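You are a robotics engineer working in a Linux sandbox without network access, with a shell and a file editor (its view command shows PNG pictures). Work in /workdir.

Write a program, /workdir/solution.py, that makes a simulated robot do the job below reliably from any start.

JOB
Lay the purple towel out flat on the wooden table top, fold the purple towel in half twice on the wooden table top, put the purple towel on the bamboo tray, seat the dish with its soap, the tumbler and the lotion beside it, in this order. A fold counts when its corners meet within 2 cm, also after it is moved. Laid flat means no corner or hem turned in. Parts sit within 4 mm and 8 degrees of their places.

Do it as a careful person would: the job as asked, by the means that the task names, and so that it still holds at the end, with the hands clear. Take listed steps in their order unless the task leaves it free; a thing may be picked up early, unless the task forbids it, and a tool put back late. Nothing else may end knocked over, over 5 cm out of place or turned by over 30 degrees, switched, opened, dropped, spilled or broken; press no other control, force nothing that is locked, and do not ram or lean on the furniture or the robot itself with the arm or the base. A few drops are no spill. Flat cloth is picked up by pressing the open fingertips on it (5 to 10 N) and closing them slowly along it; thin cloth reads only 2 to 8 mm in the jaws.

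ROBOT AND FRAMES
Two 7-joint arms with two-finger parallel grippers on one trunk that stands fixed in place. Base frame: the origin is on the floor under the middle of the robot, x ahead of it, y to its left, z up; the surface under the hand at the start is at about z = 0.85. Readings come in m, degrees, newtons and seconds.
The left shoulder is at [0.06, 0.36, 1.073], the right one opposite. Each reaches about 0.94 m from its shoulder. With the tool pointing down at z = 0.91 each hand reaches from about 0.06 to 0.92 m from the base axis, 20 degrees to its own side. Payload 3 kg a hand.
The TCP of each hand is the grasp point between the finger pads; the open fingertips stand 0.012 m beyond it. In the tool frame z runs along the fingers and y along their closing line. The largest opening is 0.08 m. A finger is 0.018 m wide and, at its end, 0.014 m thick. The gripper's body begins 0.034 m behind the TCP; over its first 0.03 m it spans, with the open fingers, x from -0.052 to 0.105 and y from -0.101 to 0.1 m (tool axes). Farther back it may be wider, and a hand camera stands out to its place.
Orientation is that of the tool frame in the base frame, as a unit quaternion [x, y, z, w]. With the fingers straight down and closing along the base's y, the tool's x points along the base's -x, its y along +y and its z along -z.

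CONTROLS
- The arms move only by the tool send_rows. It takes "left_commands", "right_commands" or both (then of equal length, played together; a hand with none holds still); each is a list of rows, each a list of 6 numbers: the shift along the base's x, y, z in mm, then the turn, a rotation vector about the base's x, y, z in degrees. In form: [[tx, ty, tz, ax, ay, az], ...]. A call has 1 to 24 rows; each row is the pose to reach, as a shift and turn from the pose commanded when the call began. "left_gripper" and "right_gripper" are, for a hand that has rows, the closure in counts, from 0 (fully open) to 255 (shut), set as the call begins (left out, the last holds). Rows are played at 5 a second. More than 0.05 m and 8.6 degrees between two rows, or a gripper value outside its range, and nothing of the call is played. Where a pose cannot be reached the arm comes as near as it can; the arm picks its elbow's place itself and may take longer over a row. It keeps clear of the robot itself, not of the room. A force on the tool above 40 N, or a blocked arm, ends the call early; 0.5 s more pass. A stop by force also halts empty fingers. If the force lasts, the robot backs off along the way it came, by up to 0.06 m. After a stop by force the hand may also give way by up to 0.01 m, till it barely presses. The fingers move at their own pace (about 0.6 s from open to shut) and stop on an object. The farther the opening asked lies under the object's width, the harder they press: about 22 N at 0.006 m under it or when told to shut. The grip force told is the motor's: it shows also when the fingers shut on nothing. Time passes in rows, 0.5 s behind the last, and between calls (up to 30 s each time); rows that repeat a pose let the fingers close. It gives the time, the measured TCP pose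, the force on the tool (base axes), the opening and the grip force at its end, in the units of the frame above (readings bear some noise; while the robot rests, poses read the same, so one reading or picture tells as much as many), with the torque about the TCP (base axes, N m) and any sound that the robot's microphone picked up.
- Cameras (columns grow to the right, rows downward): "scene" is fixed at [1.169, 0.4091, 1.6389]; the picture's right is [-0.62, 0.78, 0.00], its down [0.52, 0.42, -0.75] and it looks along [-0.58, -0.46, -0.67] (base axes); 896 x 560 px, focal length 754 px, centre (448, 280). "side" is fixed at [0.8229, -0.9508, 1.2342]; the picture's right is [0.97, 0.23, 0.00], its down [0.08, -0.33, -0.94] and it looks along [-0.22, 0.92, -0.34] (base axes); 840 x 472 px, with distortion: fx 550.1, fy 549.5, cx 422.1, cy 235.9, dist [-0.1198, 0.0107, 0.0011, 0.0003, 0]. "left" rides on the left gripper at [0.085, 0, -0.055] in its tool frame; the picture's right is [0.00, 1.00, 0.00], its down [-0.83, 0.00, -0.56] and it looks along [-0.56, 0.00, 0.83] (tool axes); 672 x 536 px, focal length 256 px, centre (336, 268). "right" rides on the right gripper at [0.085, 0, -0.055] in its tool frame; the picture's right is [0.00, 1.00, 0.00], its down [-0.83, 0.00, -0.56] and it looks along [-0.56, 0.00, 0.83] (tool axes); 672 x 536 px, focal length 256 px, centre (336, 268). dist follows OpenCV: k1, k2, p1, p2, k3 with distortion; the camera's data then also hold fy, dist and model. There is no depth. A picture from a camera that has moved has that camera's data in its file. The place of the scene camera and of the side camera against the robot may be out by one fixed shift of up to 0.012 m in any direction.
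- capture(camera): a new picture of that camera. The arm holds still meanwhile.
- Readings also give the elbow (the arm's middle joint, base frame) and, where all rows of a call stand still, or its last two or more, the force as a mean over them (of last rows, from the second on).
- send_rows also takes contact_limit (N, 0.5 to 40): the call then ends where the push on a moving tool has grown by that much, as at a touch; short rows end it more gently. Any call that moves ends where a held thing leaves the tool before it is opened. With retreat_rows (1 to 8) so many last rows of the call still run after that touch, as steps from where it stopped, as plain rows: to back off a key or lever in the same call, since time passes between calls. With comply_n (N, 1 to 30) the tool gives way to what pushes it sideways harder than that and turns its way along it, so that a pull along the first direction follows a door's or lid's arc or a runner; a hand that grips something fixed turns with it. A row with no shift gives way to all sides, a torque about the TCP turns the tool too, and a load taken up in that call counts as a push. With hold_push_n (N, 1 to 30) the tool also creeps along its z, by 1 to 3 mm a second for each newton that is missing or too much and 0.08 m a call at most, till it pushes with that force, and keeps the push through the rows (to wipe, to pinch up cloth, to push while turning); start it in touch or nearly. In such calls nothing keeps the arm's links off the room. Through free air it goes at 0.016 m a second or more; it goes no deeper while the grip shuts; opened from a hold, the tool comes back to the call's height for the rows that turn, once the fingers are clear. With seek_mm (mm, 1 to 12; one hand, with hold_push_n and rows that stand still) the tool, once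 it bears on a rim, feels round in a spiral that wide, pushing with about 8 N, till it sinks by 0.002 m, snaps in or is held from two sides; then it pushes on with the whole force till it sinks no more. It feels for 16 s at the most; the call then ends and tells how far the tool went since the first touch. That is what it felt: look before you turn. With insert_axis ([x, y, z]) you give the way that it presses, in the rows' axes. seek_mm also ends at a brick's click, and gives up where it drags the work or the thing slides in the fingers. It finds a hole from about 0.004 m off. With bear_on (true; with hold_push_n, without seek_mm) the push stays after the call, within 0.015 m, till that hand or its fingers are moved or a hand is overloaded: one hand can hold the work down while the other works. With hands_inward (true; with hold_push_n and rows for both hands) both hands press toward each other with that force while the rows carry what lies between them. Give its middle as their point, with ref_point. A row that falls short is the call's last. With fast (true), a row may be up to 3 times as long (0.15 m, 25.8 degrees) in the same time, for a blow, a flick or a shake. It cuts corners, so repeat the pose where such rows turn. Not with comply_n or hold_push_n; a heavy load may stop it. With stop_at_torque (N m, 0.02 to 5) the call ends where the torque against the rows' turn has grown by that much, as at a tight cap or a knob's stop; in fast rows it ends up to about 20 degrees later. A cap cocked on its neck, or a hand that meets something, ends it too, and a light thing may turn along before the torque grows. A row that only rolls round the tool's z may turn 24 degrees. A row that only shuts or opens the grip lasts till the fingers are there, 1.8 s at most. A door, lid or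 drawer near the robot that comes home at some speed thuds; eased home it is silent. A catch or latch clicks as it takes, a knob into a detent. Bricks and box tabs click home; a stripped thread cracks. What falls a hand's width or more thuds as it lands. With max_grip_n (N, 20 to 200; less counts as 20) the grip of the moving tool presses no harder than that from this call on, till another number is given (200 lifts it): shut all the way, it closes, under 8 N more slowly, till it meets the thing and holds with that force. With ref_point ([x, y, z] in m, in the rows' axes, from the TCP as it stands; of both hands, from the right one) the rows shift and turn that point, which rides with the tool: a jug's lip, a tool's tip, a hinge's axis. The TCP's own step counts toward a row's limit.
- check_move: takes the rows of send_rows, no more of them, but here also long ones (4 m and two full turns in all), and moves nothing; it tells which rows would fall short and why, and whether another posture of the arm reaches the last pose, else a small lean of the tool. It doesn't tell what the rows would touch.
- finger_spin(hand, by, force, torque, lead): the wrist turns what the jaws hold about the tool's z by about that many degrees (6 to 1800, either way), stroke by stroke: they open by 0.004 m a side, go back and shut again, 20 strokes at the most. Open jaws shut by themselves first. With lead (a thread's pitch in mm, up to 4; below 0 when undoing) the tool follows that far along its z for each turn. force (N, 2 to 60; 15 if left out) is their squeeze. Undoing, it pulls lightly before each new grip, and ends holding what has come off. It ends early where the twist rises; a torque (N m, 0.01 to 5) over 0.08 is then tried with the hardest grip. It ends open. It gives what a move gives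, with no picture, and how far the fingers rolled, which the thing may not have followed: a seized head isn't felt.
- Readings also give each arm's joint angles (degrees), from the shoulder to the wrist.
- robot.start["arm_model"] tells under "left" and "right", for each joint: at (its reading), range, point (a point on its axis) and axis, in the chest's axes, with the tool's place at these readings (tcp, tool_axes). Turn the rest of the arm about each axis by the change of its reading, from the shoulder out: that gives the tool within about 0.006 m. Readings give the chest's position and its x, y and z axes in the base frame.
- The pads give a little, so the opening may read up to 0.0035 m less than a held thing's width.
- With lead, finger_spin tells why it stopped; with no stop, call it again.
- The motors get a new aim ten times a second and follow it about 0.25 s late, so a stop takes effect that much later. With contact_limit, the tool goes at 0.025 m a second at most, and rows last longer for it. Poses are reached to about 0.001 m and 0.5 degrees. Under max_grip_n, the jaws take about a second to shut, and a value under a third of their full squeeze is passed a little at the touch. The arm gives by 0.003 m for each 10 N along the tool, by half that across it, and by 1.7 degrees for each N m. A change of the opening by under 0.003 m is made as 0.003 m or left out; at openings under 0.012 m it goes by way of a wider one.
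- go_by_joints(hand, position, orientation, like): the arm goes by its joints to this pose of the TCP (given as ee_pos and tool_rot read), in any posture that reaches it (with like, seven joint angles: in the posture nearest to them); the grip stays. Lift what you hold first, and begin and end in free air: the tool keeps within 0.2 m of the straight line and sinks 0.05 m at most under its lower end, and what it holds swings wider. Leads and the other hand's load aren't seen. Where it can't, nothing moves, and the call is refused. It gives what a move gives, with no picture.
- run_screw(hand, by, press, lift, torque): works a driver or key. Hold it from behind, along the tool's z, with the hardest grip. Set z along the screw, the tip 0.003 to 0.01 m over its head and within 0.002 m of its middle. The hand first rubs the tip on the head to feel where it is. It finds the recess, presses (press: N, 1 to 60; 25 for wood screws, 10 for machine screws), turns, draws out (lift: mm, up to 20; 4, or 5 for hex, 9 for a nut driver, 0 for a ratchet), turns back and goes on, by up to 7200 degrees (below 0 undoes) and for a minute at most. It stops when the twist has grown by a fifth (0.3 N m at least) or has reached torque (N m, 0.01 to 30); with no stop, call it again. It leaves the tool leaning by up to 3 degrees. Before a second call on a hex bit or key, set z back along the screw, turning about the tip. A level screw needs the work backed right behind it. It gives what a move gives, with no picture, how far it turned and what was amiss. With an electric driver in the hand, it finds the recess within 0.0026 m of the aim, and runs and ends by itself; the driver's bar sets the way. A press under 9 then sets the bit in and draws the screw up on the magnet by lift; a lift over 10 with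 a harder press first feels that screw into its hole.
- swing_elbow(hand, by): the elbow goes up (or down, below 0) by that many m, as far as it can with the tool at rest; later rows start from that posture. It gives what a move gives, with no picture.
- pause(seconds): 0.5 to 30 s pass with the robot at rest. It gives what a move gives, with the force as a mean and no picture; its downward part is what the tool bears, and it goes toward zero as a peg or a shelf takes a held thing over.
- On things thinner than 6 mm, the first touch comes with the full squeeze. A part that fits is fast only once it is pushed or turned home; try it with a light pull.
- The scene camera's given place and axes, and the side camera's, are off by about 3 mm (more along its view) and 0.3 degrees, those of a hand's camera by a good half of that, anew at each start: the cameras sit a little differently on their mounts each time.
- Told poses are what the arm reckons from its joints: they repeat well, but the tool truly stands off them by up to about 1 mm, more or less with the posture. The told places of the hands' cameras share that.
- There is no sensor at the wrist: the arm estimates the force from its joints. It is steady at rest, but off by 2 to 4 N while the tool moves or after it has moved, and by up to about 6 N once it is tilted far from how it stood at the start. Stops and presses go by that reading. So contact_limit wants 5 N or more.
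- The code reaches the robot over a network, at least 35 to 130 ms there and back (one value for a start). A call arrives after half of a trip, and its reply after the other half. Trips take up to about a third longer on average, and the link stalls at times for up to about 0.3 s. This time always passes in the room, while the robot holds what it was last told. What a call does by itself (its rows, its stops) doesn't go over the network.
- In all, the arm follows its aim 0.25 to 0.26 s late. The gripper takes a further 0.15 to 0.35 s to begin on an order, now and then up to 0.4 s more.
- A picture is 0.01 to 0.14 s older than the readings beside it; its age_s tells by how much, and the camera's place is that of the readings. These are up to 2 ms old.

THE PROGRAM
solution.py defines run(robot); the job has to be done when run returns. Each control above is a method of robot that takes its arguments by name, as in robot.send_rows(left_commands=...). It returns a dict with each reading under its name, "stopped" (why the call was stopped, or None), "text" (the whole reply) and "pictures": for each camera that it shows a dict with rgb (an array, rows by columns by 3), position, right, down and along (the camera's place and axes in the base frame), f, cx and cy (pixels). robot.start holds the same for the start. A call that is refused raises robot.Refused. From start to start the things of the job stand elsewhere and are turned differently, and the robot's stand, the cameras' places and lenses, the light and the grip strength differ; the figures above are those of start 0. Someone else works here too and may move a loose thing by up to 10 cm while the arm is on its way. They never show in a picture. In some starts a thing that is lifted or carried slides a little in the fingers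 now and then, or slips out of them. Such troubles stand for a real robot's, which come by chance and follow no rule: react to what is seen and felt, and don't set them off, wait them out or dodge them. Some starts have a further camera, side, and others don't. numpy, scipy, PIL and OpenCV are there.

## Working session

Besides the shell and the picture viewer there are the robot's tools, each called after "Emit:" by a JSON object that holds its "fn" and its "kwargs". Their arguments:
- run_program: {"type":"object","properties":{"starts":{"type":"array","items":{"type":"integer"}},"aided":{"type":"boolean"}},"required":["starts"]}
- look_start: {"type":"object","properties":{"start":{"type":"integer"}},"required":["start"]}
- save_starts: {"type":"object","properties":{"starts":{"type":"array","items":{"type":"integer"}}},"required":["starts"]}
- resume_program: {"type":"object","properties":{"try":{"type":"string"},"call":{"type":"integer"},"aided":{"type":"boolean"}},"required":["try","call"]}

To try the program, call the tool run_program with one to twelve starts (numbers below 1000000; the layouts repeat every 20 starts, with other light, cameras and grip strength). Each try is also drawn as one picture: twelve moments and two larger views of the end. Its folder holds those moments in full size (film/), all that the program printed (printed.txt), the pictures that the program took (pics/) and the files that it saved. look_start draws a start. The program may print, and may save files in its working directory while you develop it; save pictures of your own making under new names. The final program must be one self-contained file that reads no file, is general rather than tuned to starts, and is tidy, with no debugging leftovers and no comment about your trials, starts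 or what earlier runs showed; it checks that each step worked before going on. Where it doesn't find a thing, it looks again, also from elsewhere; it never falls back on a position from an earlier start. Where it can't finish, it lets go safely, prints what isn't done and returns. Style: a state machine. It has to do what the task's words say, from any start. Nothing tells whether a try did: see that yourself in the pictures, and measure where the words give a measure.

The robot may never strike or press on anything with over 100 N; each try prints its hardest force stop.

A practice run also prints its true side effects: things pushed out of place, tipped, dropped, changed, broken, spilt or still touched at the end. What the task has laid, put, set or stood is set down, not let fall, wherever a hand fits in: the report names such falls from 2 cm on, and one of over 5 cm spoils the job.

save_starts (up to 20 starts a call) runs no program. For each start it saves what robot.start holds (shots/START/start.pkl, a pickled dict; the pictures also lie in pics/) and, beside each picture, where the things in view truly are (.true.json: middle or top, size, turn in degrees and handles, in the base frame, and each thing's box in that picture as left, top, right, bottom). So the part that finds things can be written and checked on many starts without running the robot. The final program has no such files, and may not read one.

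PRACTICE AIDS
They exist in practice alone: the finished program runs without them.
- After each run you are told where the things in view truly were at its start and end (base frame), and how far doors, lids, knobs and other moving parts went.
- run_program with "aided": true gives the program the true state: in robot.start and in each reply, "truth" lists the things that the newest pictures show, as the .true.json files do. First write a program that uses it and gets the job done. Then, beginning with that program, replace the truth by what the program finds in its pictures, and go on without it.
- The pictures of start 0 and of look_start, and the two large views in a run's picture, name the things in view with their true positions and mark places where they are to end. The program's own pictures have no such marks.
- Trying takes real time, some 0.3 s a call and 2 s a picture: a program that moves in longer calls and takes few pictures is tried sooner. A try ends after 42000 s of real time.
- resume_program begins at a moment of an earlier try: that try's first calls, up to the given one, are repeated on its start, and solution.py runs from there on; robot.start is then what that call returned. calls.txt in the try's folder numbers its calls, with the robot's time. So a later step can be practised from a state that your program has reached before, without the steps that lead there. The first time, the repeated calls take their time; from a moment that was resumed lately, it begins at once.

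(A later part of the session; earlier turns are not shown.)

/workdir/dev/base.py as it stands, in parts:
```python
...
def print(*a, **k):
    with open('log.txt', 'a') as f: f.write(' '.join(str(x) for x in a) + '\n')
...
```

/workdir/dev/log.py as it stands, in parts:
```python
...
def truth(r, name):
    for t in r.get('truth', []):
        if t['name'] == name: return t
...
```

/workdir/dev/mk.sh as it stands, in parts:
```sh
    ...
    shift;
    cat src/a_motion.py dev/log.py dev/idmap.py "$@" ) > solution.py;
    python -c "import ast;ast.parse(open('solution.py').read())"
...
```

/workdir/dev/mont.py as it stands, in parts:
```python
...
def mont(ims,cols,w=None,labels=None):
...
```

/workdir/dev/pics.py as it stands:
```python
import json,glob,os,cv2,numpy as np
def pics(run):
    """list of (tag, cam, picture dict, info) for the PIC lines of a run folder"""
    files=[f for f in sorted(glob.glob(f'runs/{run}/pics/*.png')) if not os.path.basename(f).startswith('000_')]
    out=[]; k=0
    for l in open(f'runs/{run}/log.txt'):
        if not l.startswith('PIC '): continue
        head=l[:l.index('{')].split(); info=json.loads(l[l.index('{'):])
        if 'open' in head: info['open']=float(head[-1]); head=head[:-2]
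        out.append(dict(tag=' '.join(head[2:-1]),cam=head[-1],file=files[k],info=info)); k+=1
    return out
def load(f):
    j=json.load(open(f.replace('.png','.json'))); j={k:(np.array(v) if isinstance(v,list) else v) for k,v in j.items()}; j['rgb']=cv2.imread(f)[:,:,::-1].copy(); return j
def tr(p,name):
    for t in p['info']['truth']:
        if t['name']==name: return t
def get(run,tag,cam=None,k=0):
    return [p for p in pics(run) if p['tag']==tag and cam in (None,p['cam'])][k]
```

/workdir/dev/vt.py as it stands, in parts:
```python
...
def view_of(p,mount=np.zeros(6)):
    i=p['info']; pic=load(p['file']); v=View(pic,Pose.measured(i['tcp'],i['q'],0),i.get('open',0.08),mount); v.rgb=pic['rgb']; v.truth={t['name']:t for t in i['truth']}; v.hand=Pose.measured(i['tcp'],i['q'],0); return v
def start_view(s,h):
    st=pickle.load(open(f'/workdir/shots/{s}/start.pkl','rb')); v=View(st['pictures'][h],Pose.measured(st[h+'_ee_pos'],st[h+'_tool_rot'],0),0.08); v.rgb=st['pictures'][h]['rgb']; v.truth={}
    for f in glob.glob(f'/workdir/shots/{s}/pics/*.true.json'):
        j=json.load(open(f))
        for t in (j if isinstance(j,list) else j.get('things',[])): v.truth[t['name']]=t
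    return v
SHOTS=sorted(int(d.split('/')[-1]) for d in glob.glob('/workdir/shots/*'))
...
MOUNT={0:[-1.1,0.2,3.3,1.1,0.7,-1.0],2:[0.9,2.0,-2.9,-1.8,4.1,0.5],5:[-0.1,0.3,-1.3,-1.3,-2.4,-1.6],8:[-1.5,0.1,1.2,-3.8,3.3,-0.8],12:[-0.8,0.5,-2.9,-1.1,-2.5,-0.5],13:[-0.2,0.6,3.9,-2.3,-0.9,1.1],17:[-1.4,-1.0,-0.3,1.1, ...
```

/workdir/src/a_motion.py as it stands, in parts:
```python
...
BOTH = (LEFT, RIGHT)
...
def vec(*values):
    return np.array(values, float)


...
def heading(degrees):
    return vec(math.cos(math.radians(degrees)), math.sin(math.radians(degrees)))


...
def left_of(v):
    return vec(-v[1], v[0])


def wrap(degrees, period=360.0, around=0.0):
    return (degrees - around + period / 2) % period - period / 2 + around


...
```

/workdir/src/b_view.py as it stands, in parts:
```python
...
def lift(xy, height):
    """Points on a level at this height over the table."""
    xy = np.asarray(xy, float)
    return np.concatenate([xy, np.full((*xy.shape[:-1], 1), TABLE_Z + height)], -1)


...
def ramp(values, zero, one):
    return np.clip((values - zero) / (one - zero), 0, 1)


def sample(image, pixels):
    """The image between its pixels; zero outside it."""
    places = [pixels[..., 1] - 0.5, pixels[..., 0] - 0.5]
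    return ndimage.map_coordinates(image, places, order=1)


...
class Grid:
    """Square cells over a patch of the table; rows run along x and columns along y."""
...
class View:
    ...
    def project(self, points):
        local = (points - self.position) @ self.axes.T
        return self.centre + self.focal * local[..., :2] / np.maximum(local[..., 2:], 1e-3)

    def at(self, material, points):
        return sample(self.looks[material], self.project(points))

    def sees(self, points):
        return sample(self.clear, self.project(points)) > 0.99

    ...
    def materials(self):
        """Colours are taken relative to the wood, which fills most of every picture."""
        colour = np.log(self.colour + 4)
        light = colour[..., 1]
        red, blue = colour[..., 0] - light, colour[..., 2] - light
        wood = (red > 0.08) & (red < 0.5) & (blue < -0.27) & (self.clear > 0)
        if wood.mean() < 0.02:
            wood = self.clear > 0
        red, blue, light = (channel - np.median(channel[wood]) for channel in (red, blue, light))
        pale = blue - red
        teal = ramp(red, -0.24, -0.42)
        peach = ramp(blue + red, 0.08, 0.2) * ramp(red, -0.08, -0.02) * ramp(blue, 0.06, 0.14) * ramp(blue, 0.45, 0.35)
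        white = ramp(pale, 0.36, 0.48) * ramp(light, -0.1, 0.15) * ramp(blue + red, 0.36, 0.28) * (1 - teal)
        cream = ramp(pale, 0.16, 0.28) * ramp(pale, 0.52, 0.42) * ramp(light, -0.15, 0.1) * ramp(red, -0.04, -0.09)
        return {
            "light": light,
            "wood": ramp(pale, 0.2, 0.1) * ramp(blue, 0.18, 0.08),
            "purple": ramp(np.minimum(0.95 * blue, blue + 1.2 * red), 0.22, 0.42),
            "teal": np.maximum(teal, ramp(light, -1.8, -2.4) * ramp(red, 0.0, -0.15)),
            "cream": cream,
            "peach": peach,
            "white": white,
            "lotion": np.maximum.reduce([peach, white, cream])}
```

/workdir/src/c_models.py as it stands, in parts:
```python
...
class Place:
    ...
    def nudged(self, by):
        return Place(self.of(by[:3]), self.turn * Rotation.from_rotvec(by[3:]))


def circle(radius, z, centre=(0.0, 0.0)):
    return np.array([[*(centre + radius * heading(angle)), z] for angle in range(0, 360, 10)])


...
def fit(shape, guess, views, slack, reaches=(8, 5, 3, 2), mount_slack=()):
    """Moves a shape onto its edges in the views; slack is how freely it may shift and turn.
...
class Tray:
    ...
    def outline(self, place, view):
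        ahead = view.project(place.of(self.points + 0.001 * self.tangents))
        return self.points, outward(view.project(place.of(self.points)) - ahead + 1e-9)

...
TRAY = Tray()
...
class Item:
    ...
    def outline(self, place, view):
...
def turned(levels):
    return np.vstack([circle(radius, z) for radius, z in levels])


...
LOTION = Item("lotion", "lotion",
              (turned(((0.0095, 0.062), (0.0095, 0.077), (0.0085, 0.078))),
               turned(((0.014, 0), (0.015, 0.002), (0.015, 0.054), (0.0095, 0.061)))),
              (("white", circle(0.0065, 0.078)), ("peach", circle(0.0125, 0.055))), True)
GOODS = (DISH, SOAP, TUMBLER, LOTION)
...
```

View /workdir/pics/m.png

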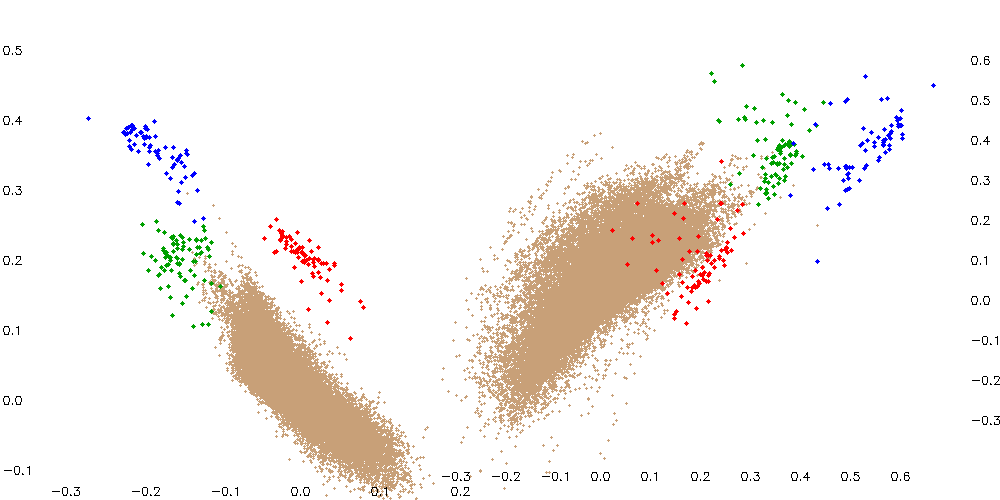

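```bash
cd /workdir; python - <<'E'
s=open('src/b_view.py').read()
a=s.index("        pale = blue - red\n")
s=s[:a]+'''        teal = ramp(red, -0.24, -0.42)
        peach = ramp(blue + red, 0.08, 0.16) * ramp(red, -0.09, -0.04) * ramp(blue, 0.04, 0.1) * ramp(blue, 0.45, 0.35)
        pale = ramp(red, -0.07, -0.12) * ramp(blue, 0.0, 0.08) * ramp(blue + red, 0.36, 0.28) * (1 - teal)
        return {
            "light": light,
            "wood": ramp(blue - red - 0.5 * np.maximum(light, -0.3), 0.28, 0.18),
            "purple": ramp(np.minimum(0.95 * blue, blue + 1.2 * red), 0.22, 0.42),
            "teal": np.maximum(teal, ramp(light, -1.8, -2.4) * ramp(red, 0.0, -0.15)),
            "cream": pale * ramp(blue, 0.35, 0.28) * ramp(light, -0.05, 0.15),
            "white": pale * ramp(blue, 0.18, 0.26) * ramp(light, -0.05, 0.15),
            "peach": peach,
            "lotion": np.maximum(peach, pale * ramp(light, -0.15, 0.05))}
'''
open('src/b_view.py','w').write(s)
s=open('src/c_models.py').read()
s=s.replace("turned(((0.0095, 0.062), (0.0095, 0.077), (0.0085, 0.078)))","turned(((0.009, 0.063), (0.009, 0.077), (0.008, 0.078)))").replace("(0.015, 0.054), (0.0095, 0.061)","(0.015, 0.058), (0.0095, 0.062)").replace("circle(0.0125, 0.055)","circle(0.013, 0.058)")
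s+='''

def held_place(item, view, expected):
    """Where the held item really is. It may have slid or swung in the fingers."""
    def tried(start):
        return fit(item, start, [view], (0.002, 0.0005, 0.003, 0.005, 0.04, 0.01), reaches=(3, 3, 2))[:2]

    place, met = tried(expected)
    if met > 0.8:
        return place, met
    middle = vec(0, 0, 0.75 * item.size[2])
    for ahead, down, swing in itertools.product((0, -0.004, 0.004), (0, 0.004, 0.008, 0.012), (0, -0.17, 0.17)):
        if ahead and swing:
            continue
        pivot = middle - Rotation.from_rotvec([0, swing, 0]).apply(middle)
        other, other_met = tried(expected.nudged(vec(*(pivot + [ahead, 0, -down]), 0, swing, 0)))
        if other_met > met + 0.08:
            place, met = other, other_met
    return place, met


def table_edge(view, around_y):
    """The x of the table's near edge, from a camera that is over the table, or None."""
    grid = Grid(vec(view.position[0] - 0.45, around_y - 0.3), vec(view.position[0] + 0.1, around_y + 0.3), 0.002)
    points = grid.points(0)
    known, wood = view.sees(points), view.at("wood", points) - 0.5
    total = np.cumsum(np.where(known, wood, 0), axis=0)
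    span = 10
    rise = total[2 * span:] - 2 * total[span:-span] + total[:-2 * span] - 0.25 * total[span:-span]
    best = rise.argmax(axis=0) + span
    columns = np.arange(len(best))
    clear = known[best - span, columns] & known[best + span, columns] & (rise.max(axis=0) > 0.6 * span)
    xs = grid.low[0] + (best[clear] + 0.5) * grid.cell
    if len(xs) < 30 or np.mean(abs(xs - np.median(xs)) < 0.006) < 0.5:
        return None
    return float(np.median(xs))
'''
open('src/c_models.py','w').write(s)
s=open('src/a_motion.py').read()
open('src/a_motion.py','w').write('import itertools\n'+s)
E
cat > src/d_towel.py <<'E'


# ---------------------------------------------------------------- the towel in the pictures

TOWEL_LENGTH, TOWEL_WIDTH = 0.36, 0.3


@dataclass(frozen=True)
class Outline:
    """The towel from above. Ahead is the one of its two axes that lies closer to x."""
    border: np.ndarray
    area: float
    whole: bool

    @property
    def ahead(self):
        return heading(wrap(cv2.minAreaRect(self.border.astype(np.float32))[2], 90))

    def corner(self, far, left):
        """The outermost point toward a corner; far and left are 1 or -1."""
        out = self.border @ (far * self.ahead + left * left_of(self.ahead))
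        return self.border[out > out.max() - 0.001].mean(axis=0)

    @property
    def corners(self):
        """Near right, far right, far left, near left."""
        return np.array([self.corner(*signs) for signs in ((-1, -1), (1, -1), (1, 1), (-1, 1))])

    @property
    def centre(self):
        return np.array(cv2.minAreaRect(self.border.astype(np.float32))[0])

    @property
    def size(self):
        return vec(np.ptp(self.border @ self.ahead), np.ptp(self.border @ left_of(self.ahead)))


def towel_outline(views, grid, height):
    """The largest purple patch; each spot is judged by the camera that is most nearly over it."""
    points = grid.points(height)
    weights = [view.sees(points) / np.linalg.norm(points - view.position, axis=-1) ** 8 for view in views]
    purple = sum(w * view.at("purple", points) for w, view in zip(weights, views)) / (sum(weights) + 1e-9)
    patch = cv2.morphologyEx((purple > 0.5).astype(np.uint8), cv2.MORPH_OPEN, np.ones((2, 2), np.uint8), anchor=(0, 0))
    contours = cv2.findContours(((purple > 0.5) & (cv2.dilate(patch, np.ones((5, 5), np.uint8)) > 0)).astype(np.uint8),
                                cv2.RETR_EXTERNAL, cv2.CHAIN_APPROX_NONE)[0]
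    if not contours:
        return None
    cells = max(contours, key=cv2.contourArea)
    area = cv2.contourArea(cells) * grid.cell ** 2
    if area < 0.008:
        return None
    cells = cells[:, 0, ::-1]
    unknown = ndimage.maximum_filter(sum(weights) == 0, 5, mode="constant", cval=True)
    return Outline(grid.xy(cells), area, not unknown[cells[:, 0], cells[:, 1]].any())


def best_path(gain):
    """The column in each row that gives the greatest sum, moving one column a row at most."""
    totals = [gain[0]]
    for row in gain[1:]:
        totals.append(row + ndimage.maximum_filter1d(totals[-1], 3))
    path = [int(totals[-1].argmax())]
    for total in totals[-2::-1]:
        low = max(0, path[-1] - 1)
        path.append(low + int(total[low:path[-1] + 2].argmax()))
    return np.array(path[::-1])


def top_hem(view, outline, height):
    """Points along the free hem on top of the bundle, right to left. It casts a shadow on its far side."""
    ahead, left = outline.ahead, left_of(outline.ahead)
    along, across = np.arange(-0.19, 0.19, 0.002), np.arange(-0.09, 0.09, 0.001)
    xy = outline.centre + along[:, None, None] * left + across[None, :, None] * ahead
    light, purple = view.at("light", lift(xy, height)), view.at("purple", lift(xy, height)) > 0.5
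    inside = ndimage.binary_erosion(ndimage.binary_closing(purple, np.ones((3, 5))), np.ones((1, 7)))
    share = np.cumsum(purple, axis=1) / np.maximum(purple.sum(axis=1, keepdims=True), 1)
    step = -ndimage.gaussian_filter(light, (1.2, 1.0), order=(0, 1))
    gain = np.where(inside & (share > 0.45), np.clip(step, 0, 0.04), 0)
    path = best_path(gain)
    rows = np.arange(len(path))
    on_top = np.flatnonzero(purple[rows, np.maximum(path - 5, 0)])
    evidence = gain[rows, path]
    if len(on_top) < 100 or np.mean(evidence[on_top] > 0.01) < 0.5:
        return None
    curve = np.polyfit(along, across[path], 4, w=evidence)
    line = outline.centre + along[:, None] * left + np.polyval(curve, along)[:, None] * ahead
    return line[view.at("purple", lift(line - 0.004 * ahead, height)) > 0.5]
E
cat > /tmp/t7.py <<'E'
exec(open('dev/vt.py').read())
E=[]
for s in SHOTS:
    for h in BOTH:
        v=start_view(s,h); e=v.truth['wooden table top']['top'][0]-.4; x=table_edge(v,v.position[1])
        E.append(None if x is None else round((x-e)*1000))
print(E)
E=[]
for s in MOUNT:
    for t in 'V3','D teal tumbler','D guest lotion bottle':
        v=view_of(get(f'010_start{s}',t),np.array(MOUNT[s])/1000); e=round(v.truth['bamboo guest tray']['centre'][0]-.28,3); x=table_edge(v,v.position[1]+.15); E.append(None if x is None else round((x-e)*1000))
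print(E)
ims=[];lab=[]
for r in '011','012','021':
  for s in [0,2,3,5,7,9,12,13,14,16,17,18]:
    for p in pics(f'{r}_start{s}'):
        if p['cam']!='left' or p['tag'] not in('V2','SLID'): continue
        v=view_of(p); t=v.truth['purple towel']; C=np.array(t['own_corners']); c=np.array(t['centre'][:2])
        o=towel_outline([v],Grid(c-.22,c+.22,.001),.02); hem=top_hem(v,o,.024)
        if hem is None: print('none',r,s); continue
        n=o.ahead; F=np.array([n,left_of(n)])
        d=np.r_[F@(hem[0]-C[1,:2]),F@(hem[-1]-C[2,:2])]*1000; lab.append(d)
        if r=='021' and p['tag']=='V2':
            im=v.rgb[:,:,::-1].copy()
            for q in v.project(lift(hem[::3],.024)): cv2.circle(im,(int(q[0]),int(q[1])),1,(0,255,0),-1)
            ims.append(im[40:290,90:590])
        if not o.whole: print('cut',r,s,p['tag'])
print(len(lab),np.round(np.percentile(lab,[0,10,50,90,100],axis=0),1).T.tolist())
cv2.imwrite('pics/m.png',mont(ims,4))
E
python /tmp/t7.py
```

```text
[-18, -20, 125, -8, None, -9, None, -9, -9, -16, -8, None, None, None, -12, None, None, 133, -13, 121, None, -11, 186, 127, -14, -17, None, None, -17, -20, -11, -14, -10, -10, -19, -9, -12, None, None, -16, -10, -13, None, -10, -57, -13, -27, -15, None, -14, -73, -14, -19, None, -10, None, 199, -9, 197, None, -56, None, -58, 127, -7, -16, -7, None, 200, None]
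[129, None, None, 130, 126, None, None, None, None, 133, None, None, None, None, 127, 113, None, None, 133, None, 134, 120, None, None]
cut 011 7 V2
cut 011 18 V2
cut 012 7 V2
cut 012 18 V2
cut 021 7 V2
cut 021 18 V2
63 [[-3.9, -0.6, 0.8, 3.2, 4.3], [-2.2, -1.1, 1.1, 5.0, 5.6], [0.8, 2.0, 2.9, 6.2, 7.7], [-2.0, 0.6, 3.0, 5.3, 6.8]]
```

View /workdir/pics/m.png

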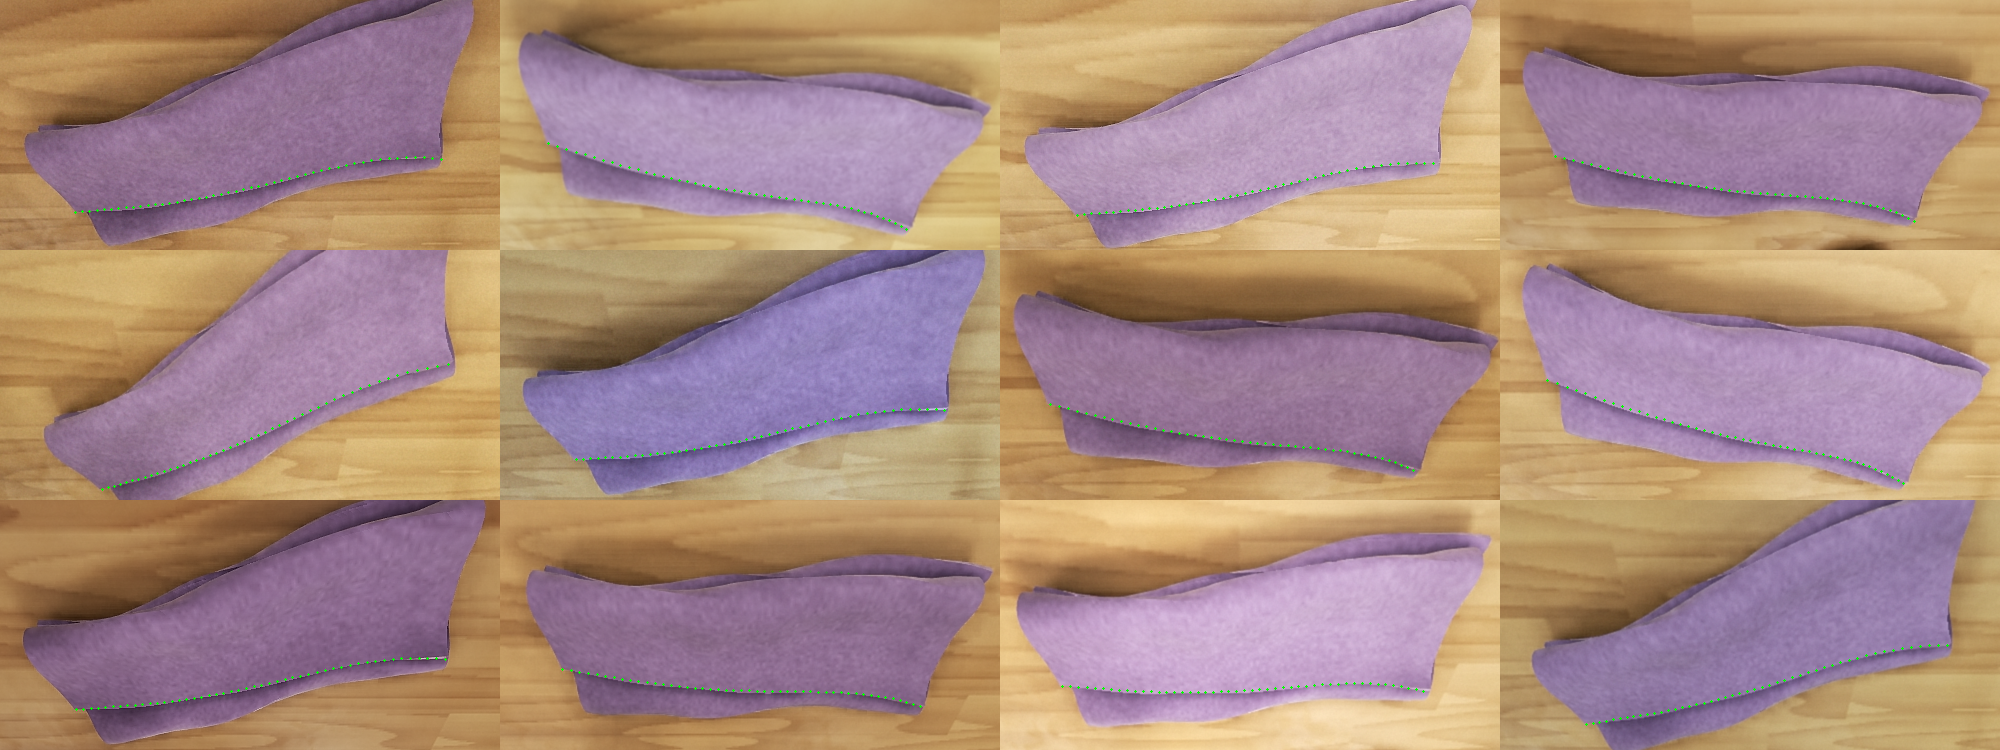

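```bash
cd /workdir; cat > /tmp/t8.py <<'E'
exec(open('dev/vt.py').read())
ims=[]
vs=[start_view(s,'right') for s in (0,2,8)]+[view_of(get(f'010_start{s}',t),np.array(MOUNT[s])/1000) for s,t in((0,'D teal tumbler'),(13,'D teal tumbler'),(2,'A guest lotion bottle'))]+[view_of(get('021_start5','FLAT',c)) for c in BOTH]
print(vs[0].truth['wooden table top'])
for v,e in zip(vs,(.535,.385,.435,.535,.385,.385,.485,.485)):
    g=Grid(vec(e-.1,v.position[1]-.3),vec(e+.2,v.position[1]+.3),.0015); P=g.points(0)
    a=np.stack([sample(v.colour[...,k],v.project(P)) for k in (2,1,0)],-1).astype(np.uint8); b=(v.at('wood',P)*255).astype(np.uint8)
    a[66,::4]=(0,0,255); ims+=[a,b]
cv2.imwrite('pics/m.png',mont(ims,4))
E
python /tmp/t8.py
```

```text
{'name': 'wooden table top', 'top': [0.935, -0.3, 0.85], 'size': [1.78, 0.8], 'yaw': -90.0}
```

View /workdir/pics/m.png

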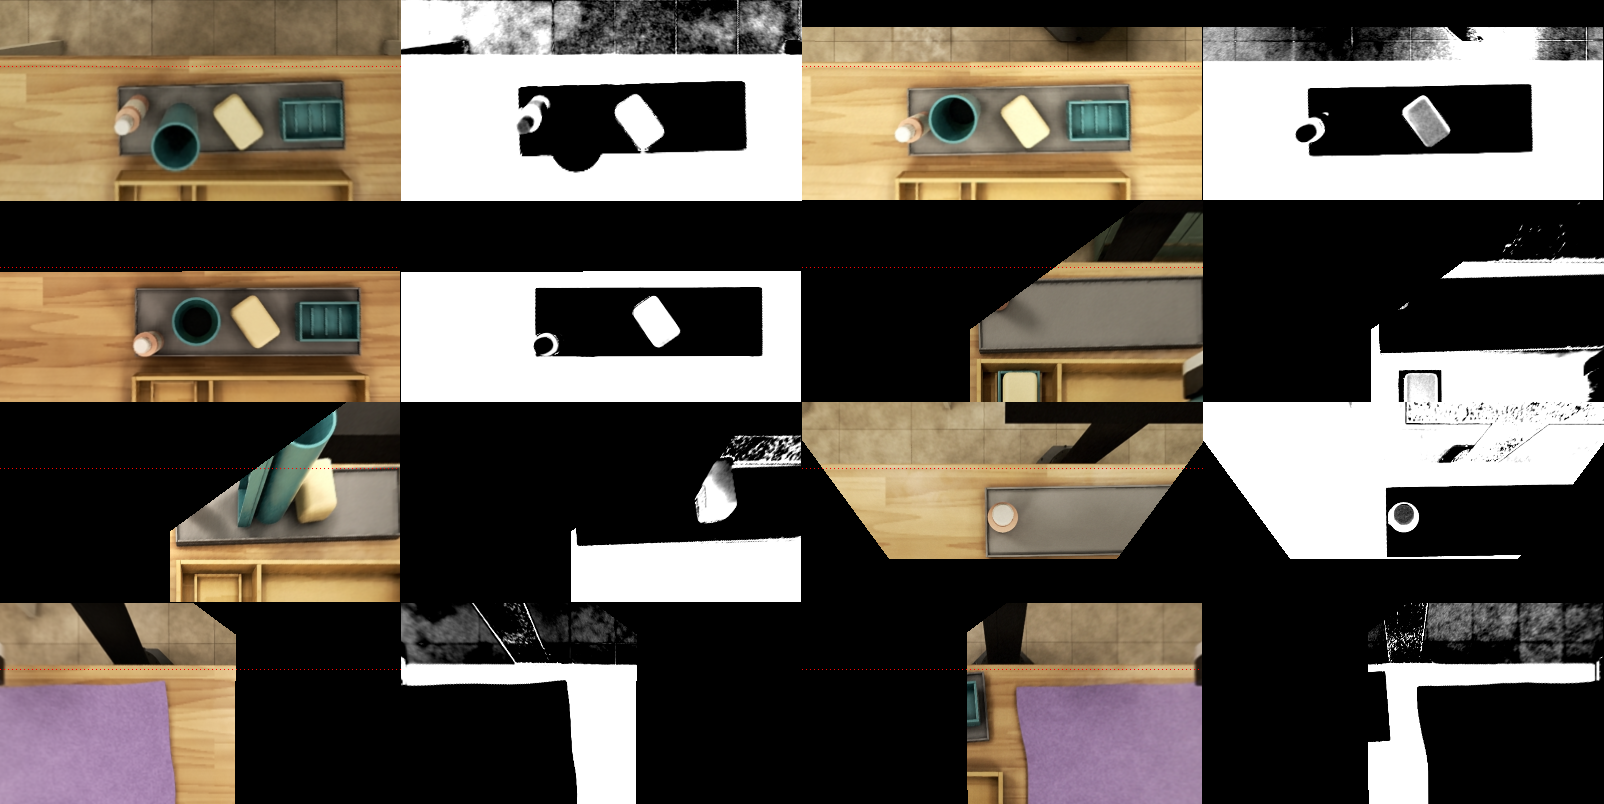

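```bash
cd /workdir; python - <<'E'
s=open('src/c_models.py').read()
s=s[:s.index('def table_edge')]+'''def table_edge(view):
    """The x of the table's near edge: the first long step from the dull floor up to wood. None if not in view."""
    grid = Grid(view.position[:2] - [0.15, 0.3], view.position[:2] + [0.3, 0.3], 0.002)
    points = grid.points(0)
    glow = view.at("light", points) + 2 * view.at("warmth", points)
    step = ndimage.gaussian_filter1d(glow, 1.5, axis=0, order=1) * np.roll(view.at("wood", points), -3, axis=0)
    known = ndimage.minimum_filter1d(view.sees(points), 11, axis=0, mode="constant")
    rows = np.array([np.percentile(row[seen], 35) if seen.sum() > 80 else 0 for row, seen in zip(step, known)])
    if rows.max() < 0.04:
        return None
    first = np.argmax(rows > max(0.04, 0.4 * rows.max()))
    return float(grid.low[0] + grid.cell * (first + rows[first:first + 5].argmax()))
'''
open('src/c_models.py','w').write(s)
s=open('src/b_view.py').read()
s=s.replace('''            "light": light,
''','''            "light": light,
            "warmth": red - blue,
''')
open('src/b_view.py','w').write(s)
E
cat > /tmp/t7.py <<'E'
exec(open('dev/vt.py').read())
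E=[]
for s in SHOTS:
    for h in BOTH:
        v=start_view(s,h); e=v.truth['wooden table top']['top'][0]-.4; x=table_edge(v)
        E.append('%d:%s'%((v.position[0]-e)*1000,None if x is None else round((x-e)*1000)))
print(' '.join(sorted(E,key=lambda a:int(a.split(':')[0]))))
for r in '011','012','021':
  for s in [0,2,3,5,7,9,12,13,14,16,17,18]:
    P=[p for p in pics(f'{r}_start{s}') if p['tag']=='FLAT' and p['cam'] in BOTH]
    if not P: continue
    vs=[view_of(p) for p in P]; t=vs[0].truth['purple towel']; C=np.array(t['own_corners']); c=np.array(t['centre'][:2])
    o=towel_outline(vs,Grid(c-.26,c+.26,.001),.005); K=o.corners
    sides=np.linalg.norm(K-np.roll(K,-1,0),axis=1); dg=[np.linalg.norm(K[0]-K[2]),np.linalg.norm(K[1]-K[3])]
    print(r,s,o.whole,'area %.3f'%(o.area/.108),t['lies_open'],'top',t['top_z'],'sides',np.round(sides*1000).astype(int),'diag',np.round(np.array(dg)*1000).astype(int),'err',np.round(np.linalg.norm(K-C[:,:2],axis=1)*1000).astype(int),'z',np.round((C[:,2]-.85)*1000).astype(int))
E
python /tmp/t7.py
```

```text
-152:-22 -136:-22 -136:-201 -134:-21 -92:-22 -86:-13 -69:-13 -68:-17 -68:-12 -63:-19 -62:-15 -62:-16 -62:-18 -57:-12 -55:-15 -47:-15 -47:-15 -46:-13 -40:-13 -39:-13 -25:-13 -24:-9 -12:-8 -10:-8 -9:-11 -8:-10 -8:-11 -3:-10 -1:-10 4:-7 4:-9 12:-10 16:-12 17:-13 18:-11 19:-7 19:-11 33:-8 34:-9 35:-8 37:-14 38:-9 42:-10 48:-12 50:-8 50:-12 52:-12 62:None 68:None 68:None 69:None 72:None 75:None 77:None 79:None 81:None 81:None 84:None 90:None 93:None 97:None 100:None 106:None 119:None 120:None 120:None 131:None 165:None 175:None 200:None
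011 0 True area 0.975 1.0 top 0.86 sides [356 296 345 298] diag [464 455] err [3 3 2 1] z [3 3 5 3]
011 2 True area 0.720 0.76 top 0.883 sides [346 288 148 301] diag [371 372] err [ 4  4  7 45] z [ 3  5 12  3]
011 3 True area 0.937 0.99 top 0.86 sides [348 282 350 293] diag [456 448] err [2 4 5 3] z [3 6 3 3]
011 5 True area 0.706 0.75 top 0.882 sides [340 283 151 299] diag [371 367] err [ 3  4  8 41] z [ 3  4 13  3]
011 7 True area 0.968 0.99 top 0.862 sides [357 286 350 297] diag [465 451] err [2 4 1 3] z [3 4 4 3]
011 9 True area 0.958 0.99 top 0.86 sides [350 287 355 295] diag [465 450] err [3 3 2 2] z [3 6 5 3]
011 12 True area 0.967 1.0 top 0.858 sides [352 286 367 293] diag [464 459] err [4 4 6 4] z [3 7 8 3]
011 13 True area 0.957 0.97 top 0.879 sides [341 291 354 298] diag [450 460] err [16  4  3  2] z [3 5 5 3]
011 14 True area 0.751 0.77 top 0.883 sides [354 290 205 256] diag [377 391] err [ 2  3  9 41] z [ 3  4 13  3]
011 16 True area 0.959 1.0 top 0.86 sides [351 292 345 298] diag [464 447] err [3 2 2 4] z [3 5 3 3]
011 17 True area 0.952 1.0 top 0.86 sides [345 290 348 295] diag [455 451] err [2 1 4 3] z [3 4 6 3]
011 18 True area 0.723 0.76 top 0.883 sides [345 286 151 301] diag [372 372] err [ 2  6  8 44] z [ 3  4 12  3]
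012 0 True area 0.977 1.0 top 0.859 sides [356 296 346 300] diag [465 456] err [4 2 3 0] z [3 4 4 3]
012 2 True area 0.921 0.96 top 0.878 sides [313 283 355 294] diag [443 439] err [8 3 2 2] z [3 5 5 3]
012 5 True area 0.947 0.99 top 0.861 sides [344 288 353 296] diag [459 450] err [2 2 3 2] z [3 4 5 3]
012 9 True area 0.957 1.0 top 0.858 sides [344 285 357 296] diag [465 446] err [2 3 3 2] z [3 3 5 3]
012 12 True area 0.967 1.0 top 0.857 sides [357 287 363 295] diag [467 458] err [3 4 4 2] z [3 6 7 3]
012 13 True area 0.976 0.99 top 0.862 sides [358 290 356 303] diag [466 461] err [2 4 3 3] z [3 5 4 3]
012 16 True area 0.970 1.0 top 0.858 sides [351 291 350 295] diag [463 451] err [3 1 2 5] z [3 6 3 3]
012 17 True area 0.955 0.99 top 0.858 sides [347 291 347 295] diag [456 453] err [2 1 5 3] z [3 5 6 3]
021 0 True area 0.968 0.99 top 0.858 sides [351 295 348 300] diag [463 454] err [4 2 2 1] z [3 5 7 3]
021 2 True area 0.949 0.99 top 0.861 sides [347 286 354 296] diag [457 455] err [4 2 2 2] z [3 5 5 3]
021 3 True area 0.937 1.0 top 0.86 sides [351 282 350 293] diag [456 450] err [2 4 4 3] z [3 5 5 3]
021 5 True area 0.948 0.99 top 0.861 sides [344 288 353 296] diag [460 449] err [0 2 2 3] z [3 5 5 3]
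021 7 True area 0.970 0.99 top 0.861 sides [359 288 350 297] diag [464 455] err [2 5 1 4] z [3 5 5 3]
021 9 True area 0.953 0.99 top 0.861 sides [350 285 355 297] diag [463 452] err [2 4 3 2] z [3 5 4 3]
021 12 True area 0.971 1.0 top 0.858 sides [354 288 365 296] diag [468 459] err [3 3 5 1] z [3 7 8 3]
021 13 True area 0.974 0.99 top 0.862 sides [356 289 354 302] diag [464 460] err [2 4 3 3] z [3 5 4 3]
021 14 True area 0.975 1.0 top 0.861 sides [356 289 358 302] diag [468 458] err [4 2 4 1] z [3 5 5 3]
021 16 True area 0.961 1.0 top 0.861 sides [350 293 347 297] diag [462 452] err [4 2 2 4] z [3 5 5 3]
021 17 True area 0.953 0.99 top 0.861 sides [345 291 350 296] diag [457 452] err [2 1 3 3] z [3 5 6 3]
021 18 True area 0.936 0.97 top 0.879 sides [330 285 355 293] diag [443 452] err [12  2  0  1] z [3 6 5 3]
```

```bash
cd /workdir
for s in 0 2 3 5 7 9 12 13 14 16 17 18; do echo "== $s"; grep -h "^ERR1\|^SHUT2\|^ERR2\|^ERR3" runs/021_start$s/log.txt | sed 's/, /,/g' | cut -c1-120; done 2>/dev/null | head -70
```

```text
== 0
ERR1 [25,-5,7] [23,-9,5] at [23,143,3] 0.869
SHUT2 0.022 l o11.6 h28 r o10.6 h27 [14,25,7] [9,24,6]
ERR2 [[-13,-13,2],[-19,-24,2],[0,-6,17]] 31 centre [124,-5,12] 0.879
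ERR3 0 0 [[-23,-3,2],[-22,-17,0],[-1,-1,18]] 28 corner [-81,78] centre [0,12] 0.899 t121
== 2
ERR1 [12,-6,8] [10,-7,7] at [34,148,3] 0.87
SHUT2 0.028 l o10.5 h25 r o10.9 h23 [12,11,8] [6,10,7]
ERR2 [[-14,0,5],[-18,-14,3],[2,-9,17]] 23 centre [112,-2,12] 0.882
ERR3 0 0 [[-11,-3,4],[-16,-17,2],[2,-10,17]] 23 corner [-85,78] centre [1,13] 0.894 t124
== 3
ERR1 [11,-34,7] [9,-3,7] at [32,151,3] 0.879
SHUT2 0.028 l o9.4 h23 r o10.6 h25 [29,6,7] [6,10,7]
ERR2 [[-10,-7,3],[-45,-3,0],[-28,2,10]] 45 centre [117,2,12] 0.88
ERR3 1 0 [[-16,0,2],[-48,-3,0],[-30,5,11]] 48 corner [-90,71] centre [-1,14] 0.901 t138
== 5
ERR1 [8,-14,9] [24,-15,2] at [45,155,3] 0.877
SHUT2 0.028 l o11.1 h24 r o10.2 h23 [22,5,6] [18,24,2]
ERR2 [[4,-20,3],[-33,-14,0],[-1,-14,15]] 37 centre [121,-6,12] 0.881
ERR3 0 1 [[5,-13,8],[-19,-8,0],[4,-8,19]] 25 corner [-86,86] centre [0,24] 0.891 t131
== 7
ERR1 [-2,-23,7] [25,-22,0] at [35,150,3] 0.883
SHUT2 0.028 l o8.8 h27 r o9.0 h25 [29,-4,6] [23,23,0]
ERR2 [[4,-15,5],[-30,-10,0],[6,-16,16]] 36 centre [109,-3,12] 0.881
ERR3 1 1 [[5,-18,4],[-24,-15,0],[9,-19,16]] 33 corner [-83,81] centre [0,16] 0.894 t129
== 9
ERR1 [21,-11,8] [22,-13,4] at [36,152,3] 0.876
SHUT2 0.028 l o10.3 h25 r o7.7 h24 [18,17,8] [10,20,6]
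ERR2 [[-16,-9,3],[-21,-20,3],[3,-9,18]] 29 centre [115,-7,12] 0.884
ERR3 0 0 [[-28,-1,1],[-29,-15,0],[-7,-2,18]] 33 corner [-84,77] centre [1,15] 0.904 t130
== 12
ERR1 [6,-8,7] [9,-8,7] at [48,156,3] 0.875
SHUT2 0.022 l o8.4 h25 r o8.8 h24 [13,4,7] [7,10,7]
ERR2 [[-14,-1,4],[-21,-5,9],[-4,-2,18]] 22 centre [118,3,12] 0.882
== 13
ERR1 [25,-3,7] [23,-7,5] at [22,145,3] 0.873
SHUT2 0.028 l o11.6 h25 r o10.7 h23 [12,24,7] [8,24,5]
ERR2 [[-14,-14,1],[-20,-25,0],[0,-9,16]] 32 centre [117,-5,12] 0.88
ERR3 1 0 [[-19,-11,1],[-26,-23,0],[-7,-2,16]] 35 corner [-84,90] centre [-8,17] 0.891 t115
== 14
ERR1 [24,-6,7] [22,-10,5] at [27,146,3] 0.875
SHUT2 0.022 l o11.2 h24 r o10.2 h24 [14,22,7] [9,23,5]
ERR2 [[-14,-11,3],[-20,-21,4],[2,-5,17]] 29 centre [110,-6,12] 0.883
ERR3 0 1 [[-22,1,1],[-25,-11,2],[-6,8,17]] 27 corner [-78,91] centre [1,20] 0.893 t114
== 16
ERR1 [-1,-20,7] [22,-18,0] at [35,147,3] 0.88
SHUT2 0.022 l o10.5 h28 r o8.4 h28 [26,-4,6] [22,19,0]
ERR2 [[6,-9,6],[-32,0,0],[0,-7,17]] 39 centre [111,-2,12] 0.883
ERR3 0 1 [[0,-11,7],[-18,-1,-1],[-5,-7,19]] 21 corner [-83,91] centre [0,27] 0.889 t133
== 17
ERR1 [14,-15,8] [25,-15,3] at [33,151,3] 0.872
SHUT2 0.022 l o10.4 h24 r o8.7 h24 [19,11,8] [16,24,3]
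ERR2 [[0,-20,2],[-24,-14,0],[-1,-9,18]] 28 centre [115,-8,12] 0.881
ERR3 1 1 [[0,-20,5],[-22,-14,0],[-4,-5,20]] 26 corner [-85,87] centre [-2,19] 0.898 t132
== 18
ERR1 [24,3,7] [7,-1,7] at [25,147,3] 0.876
SHUT2 0.022 l o10.5 h24 r o7.5 h24 [12,22,7] [1,10,7]
ERR2 [[-15,-4,3],[-24,-8,7],[-7,7,18]] 25 centre [116,0,12] 0.883
ERR3 1 1 [[-20,-2,3],[-26,-10,6],[-17,7,16]] 28 corner [-81,80] centre [-3,11] 0.898 t130
```

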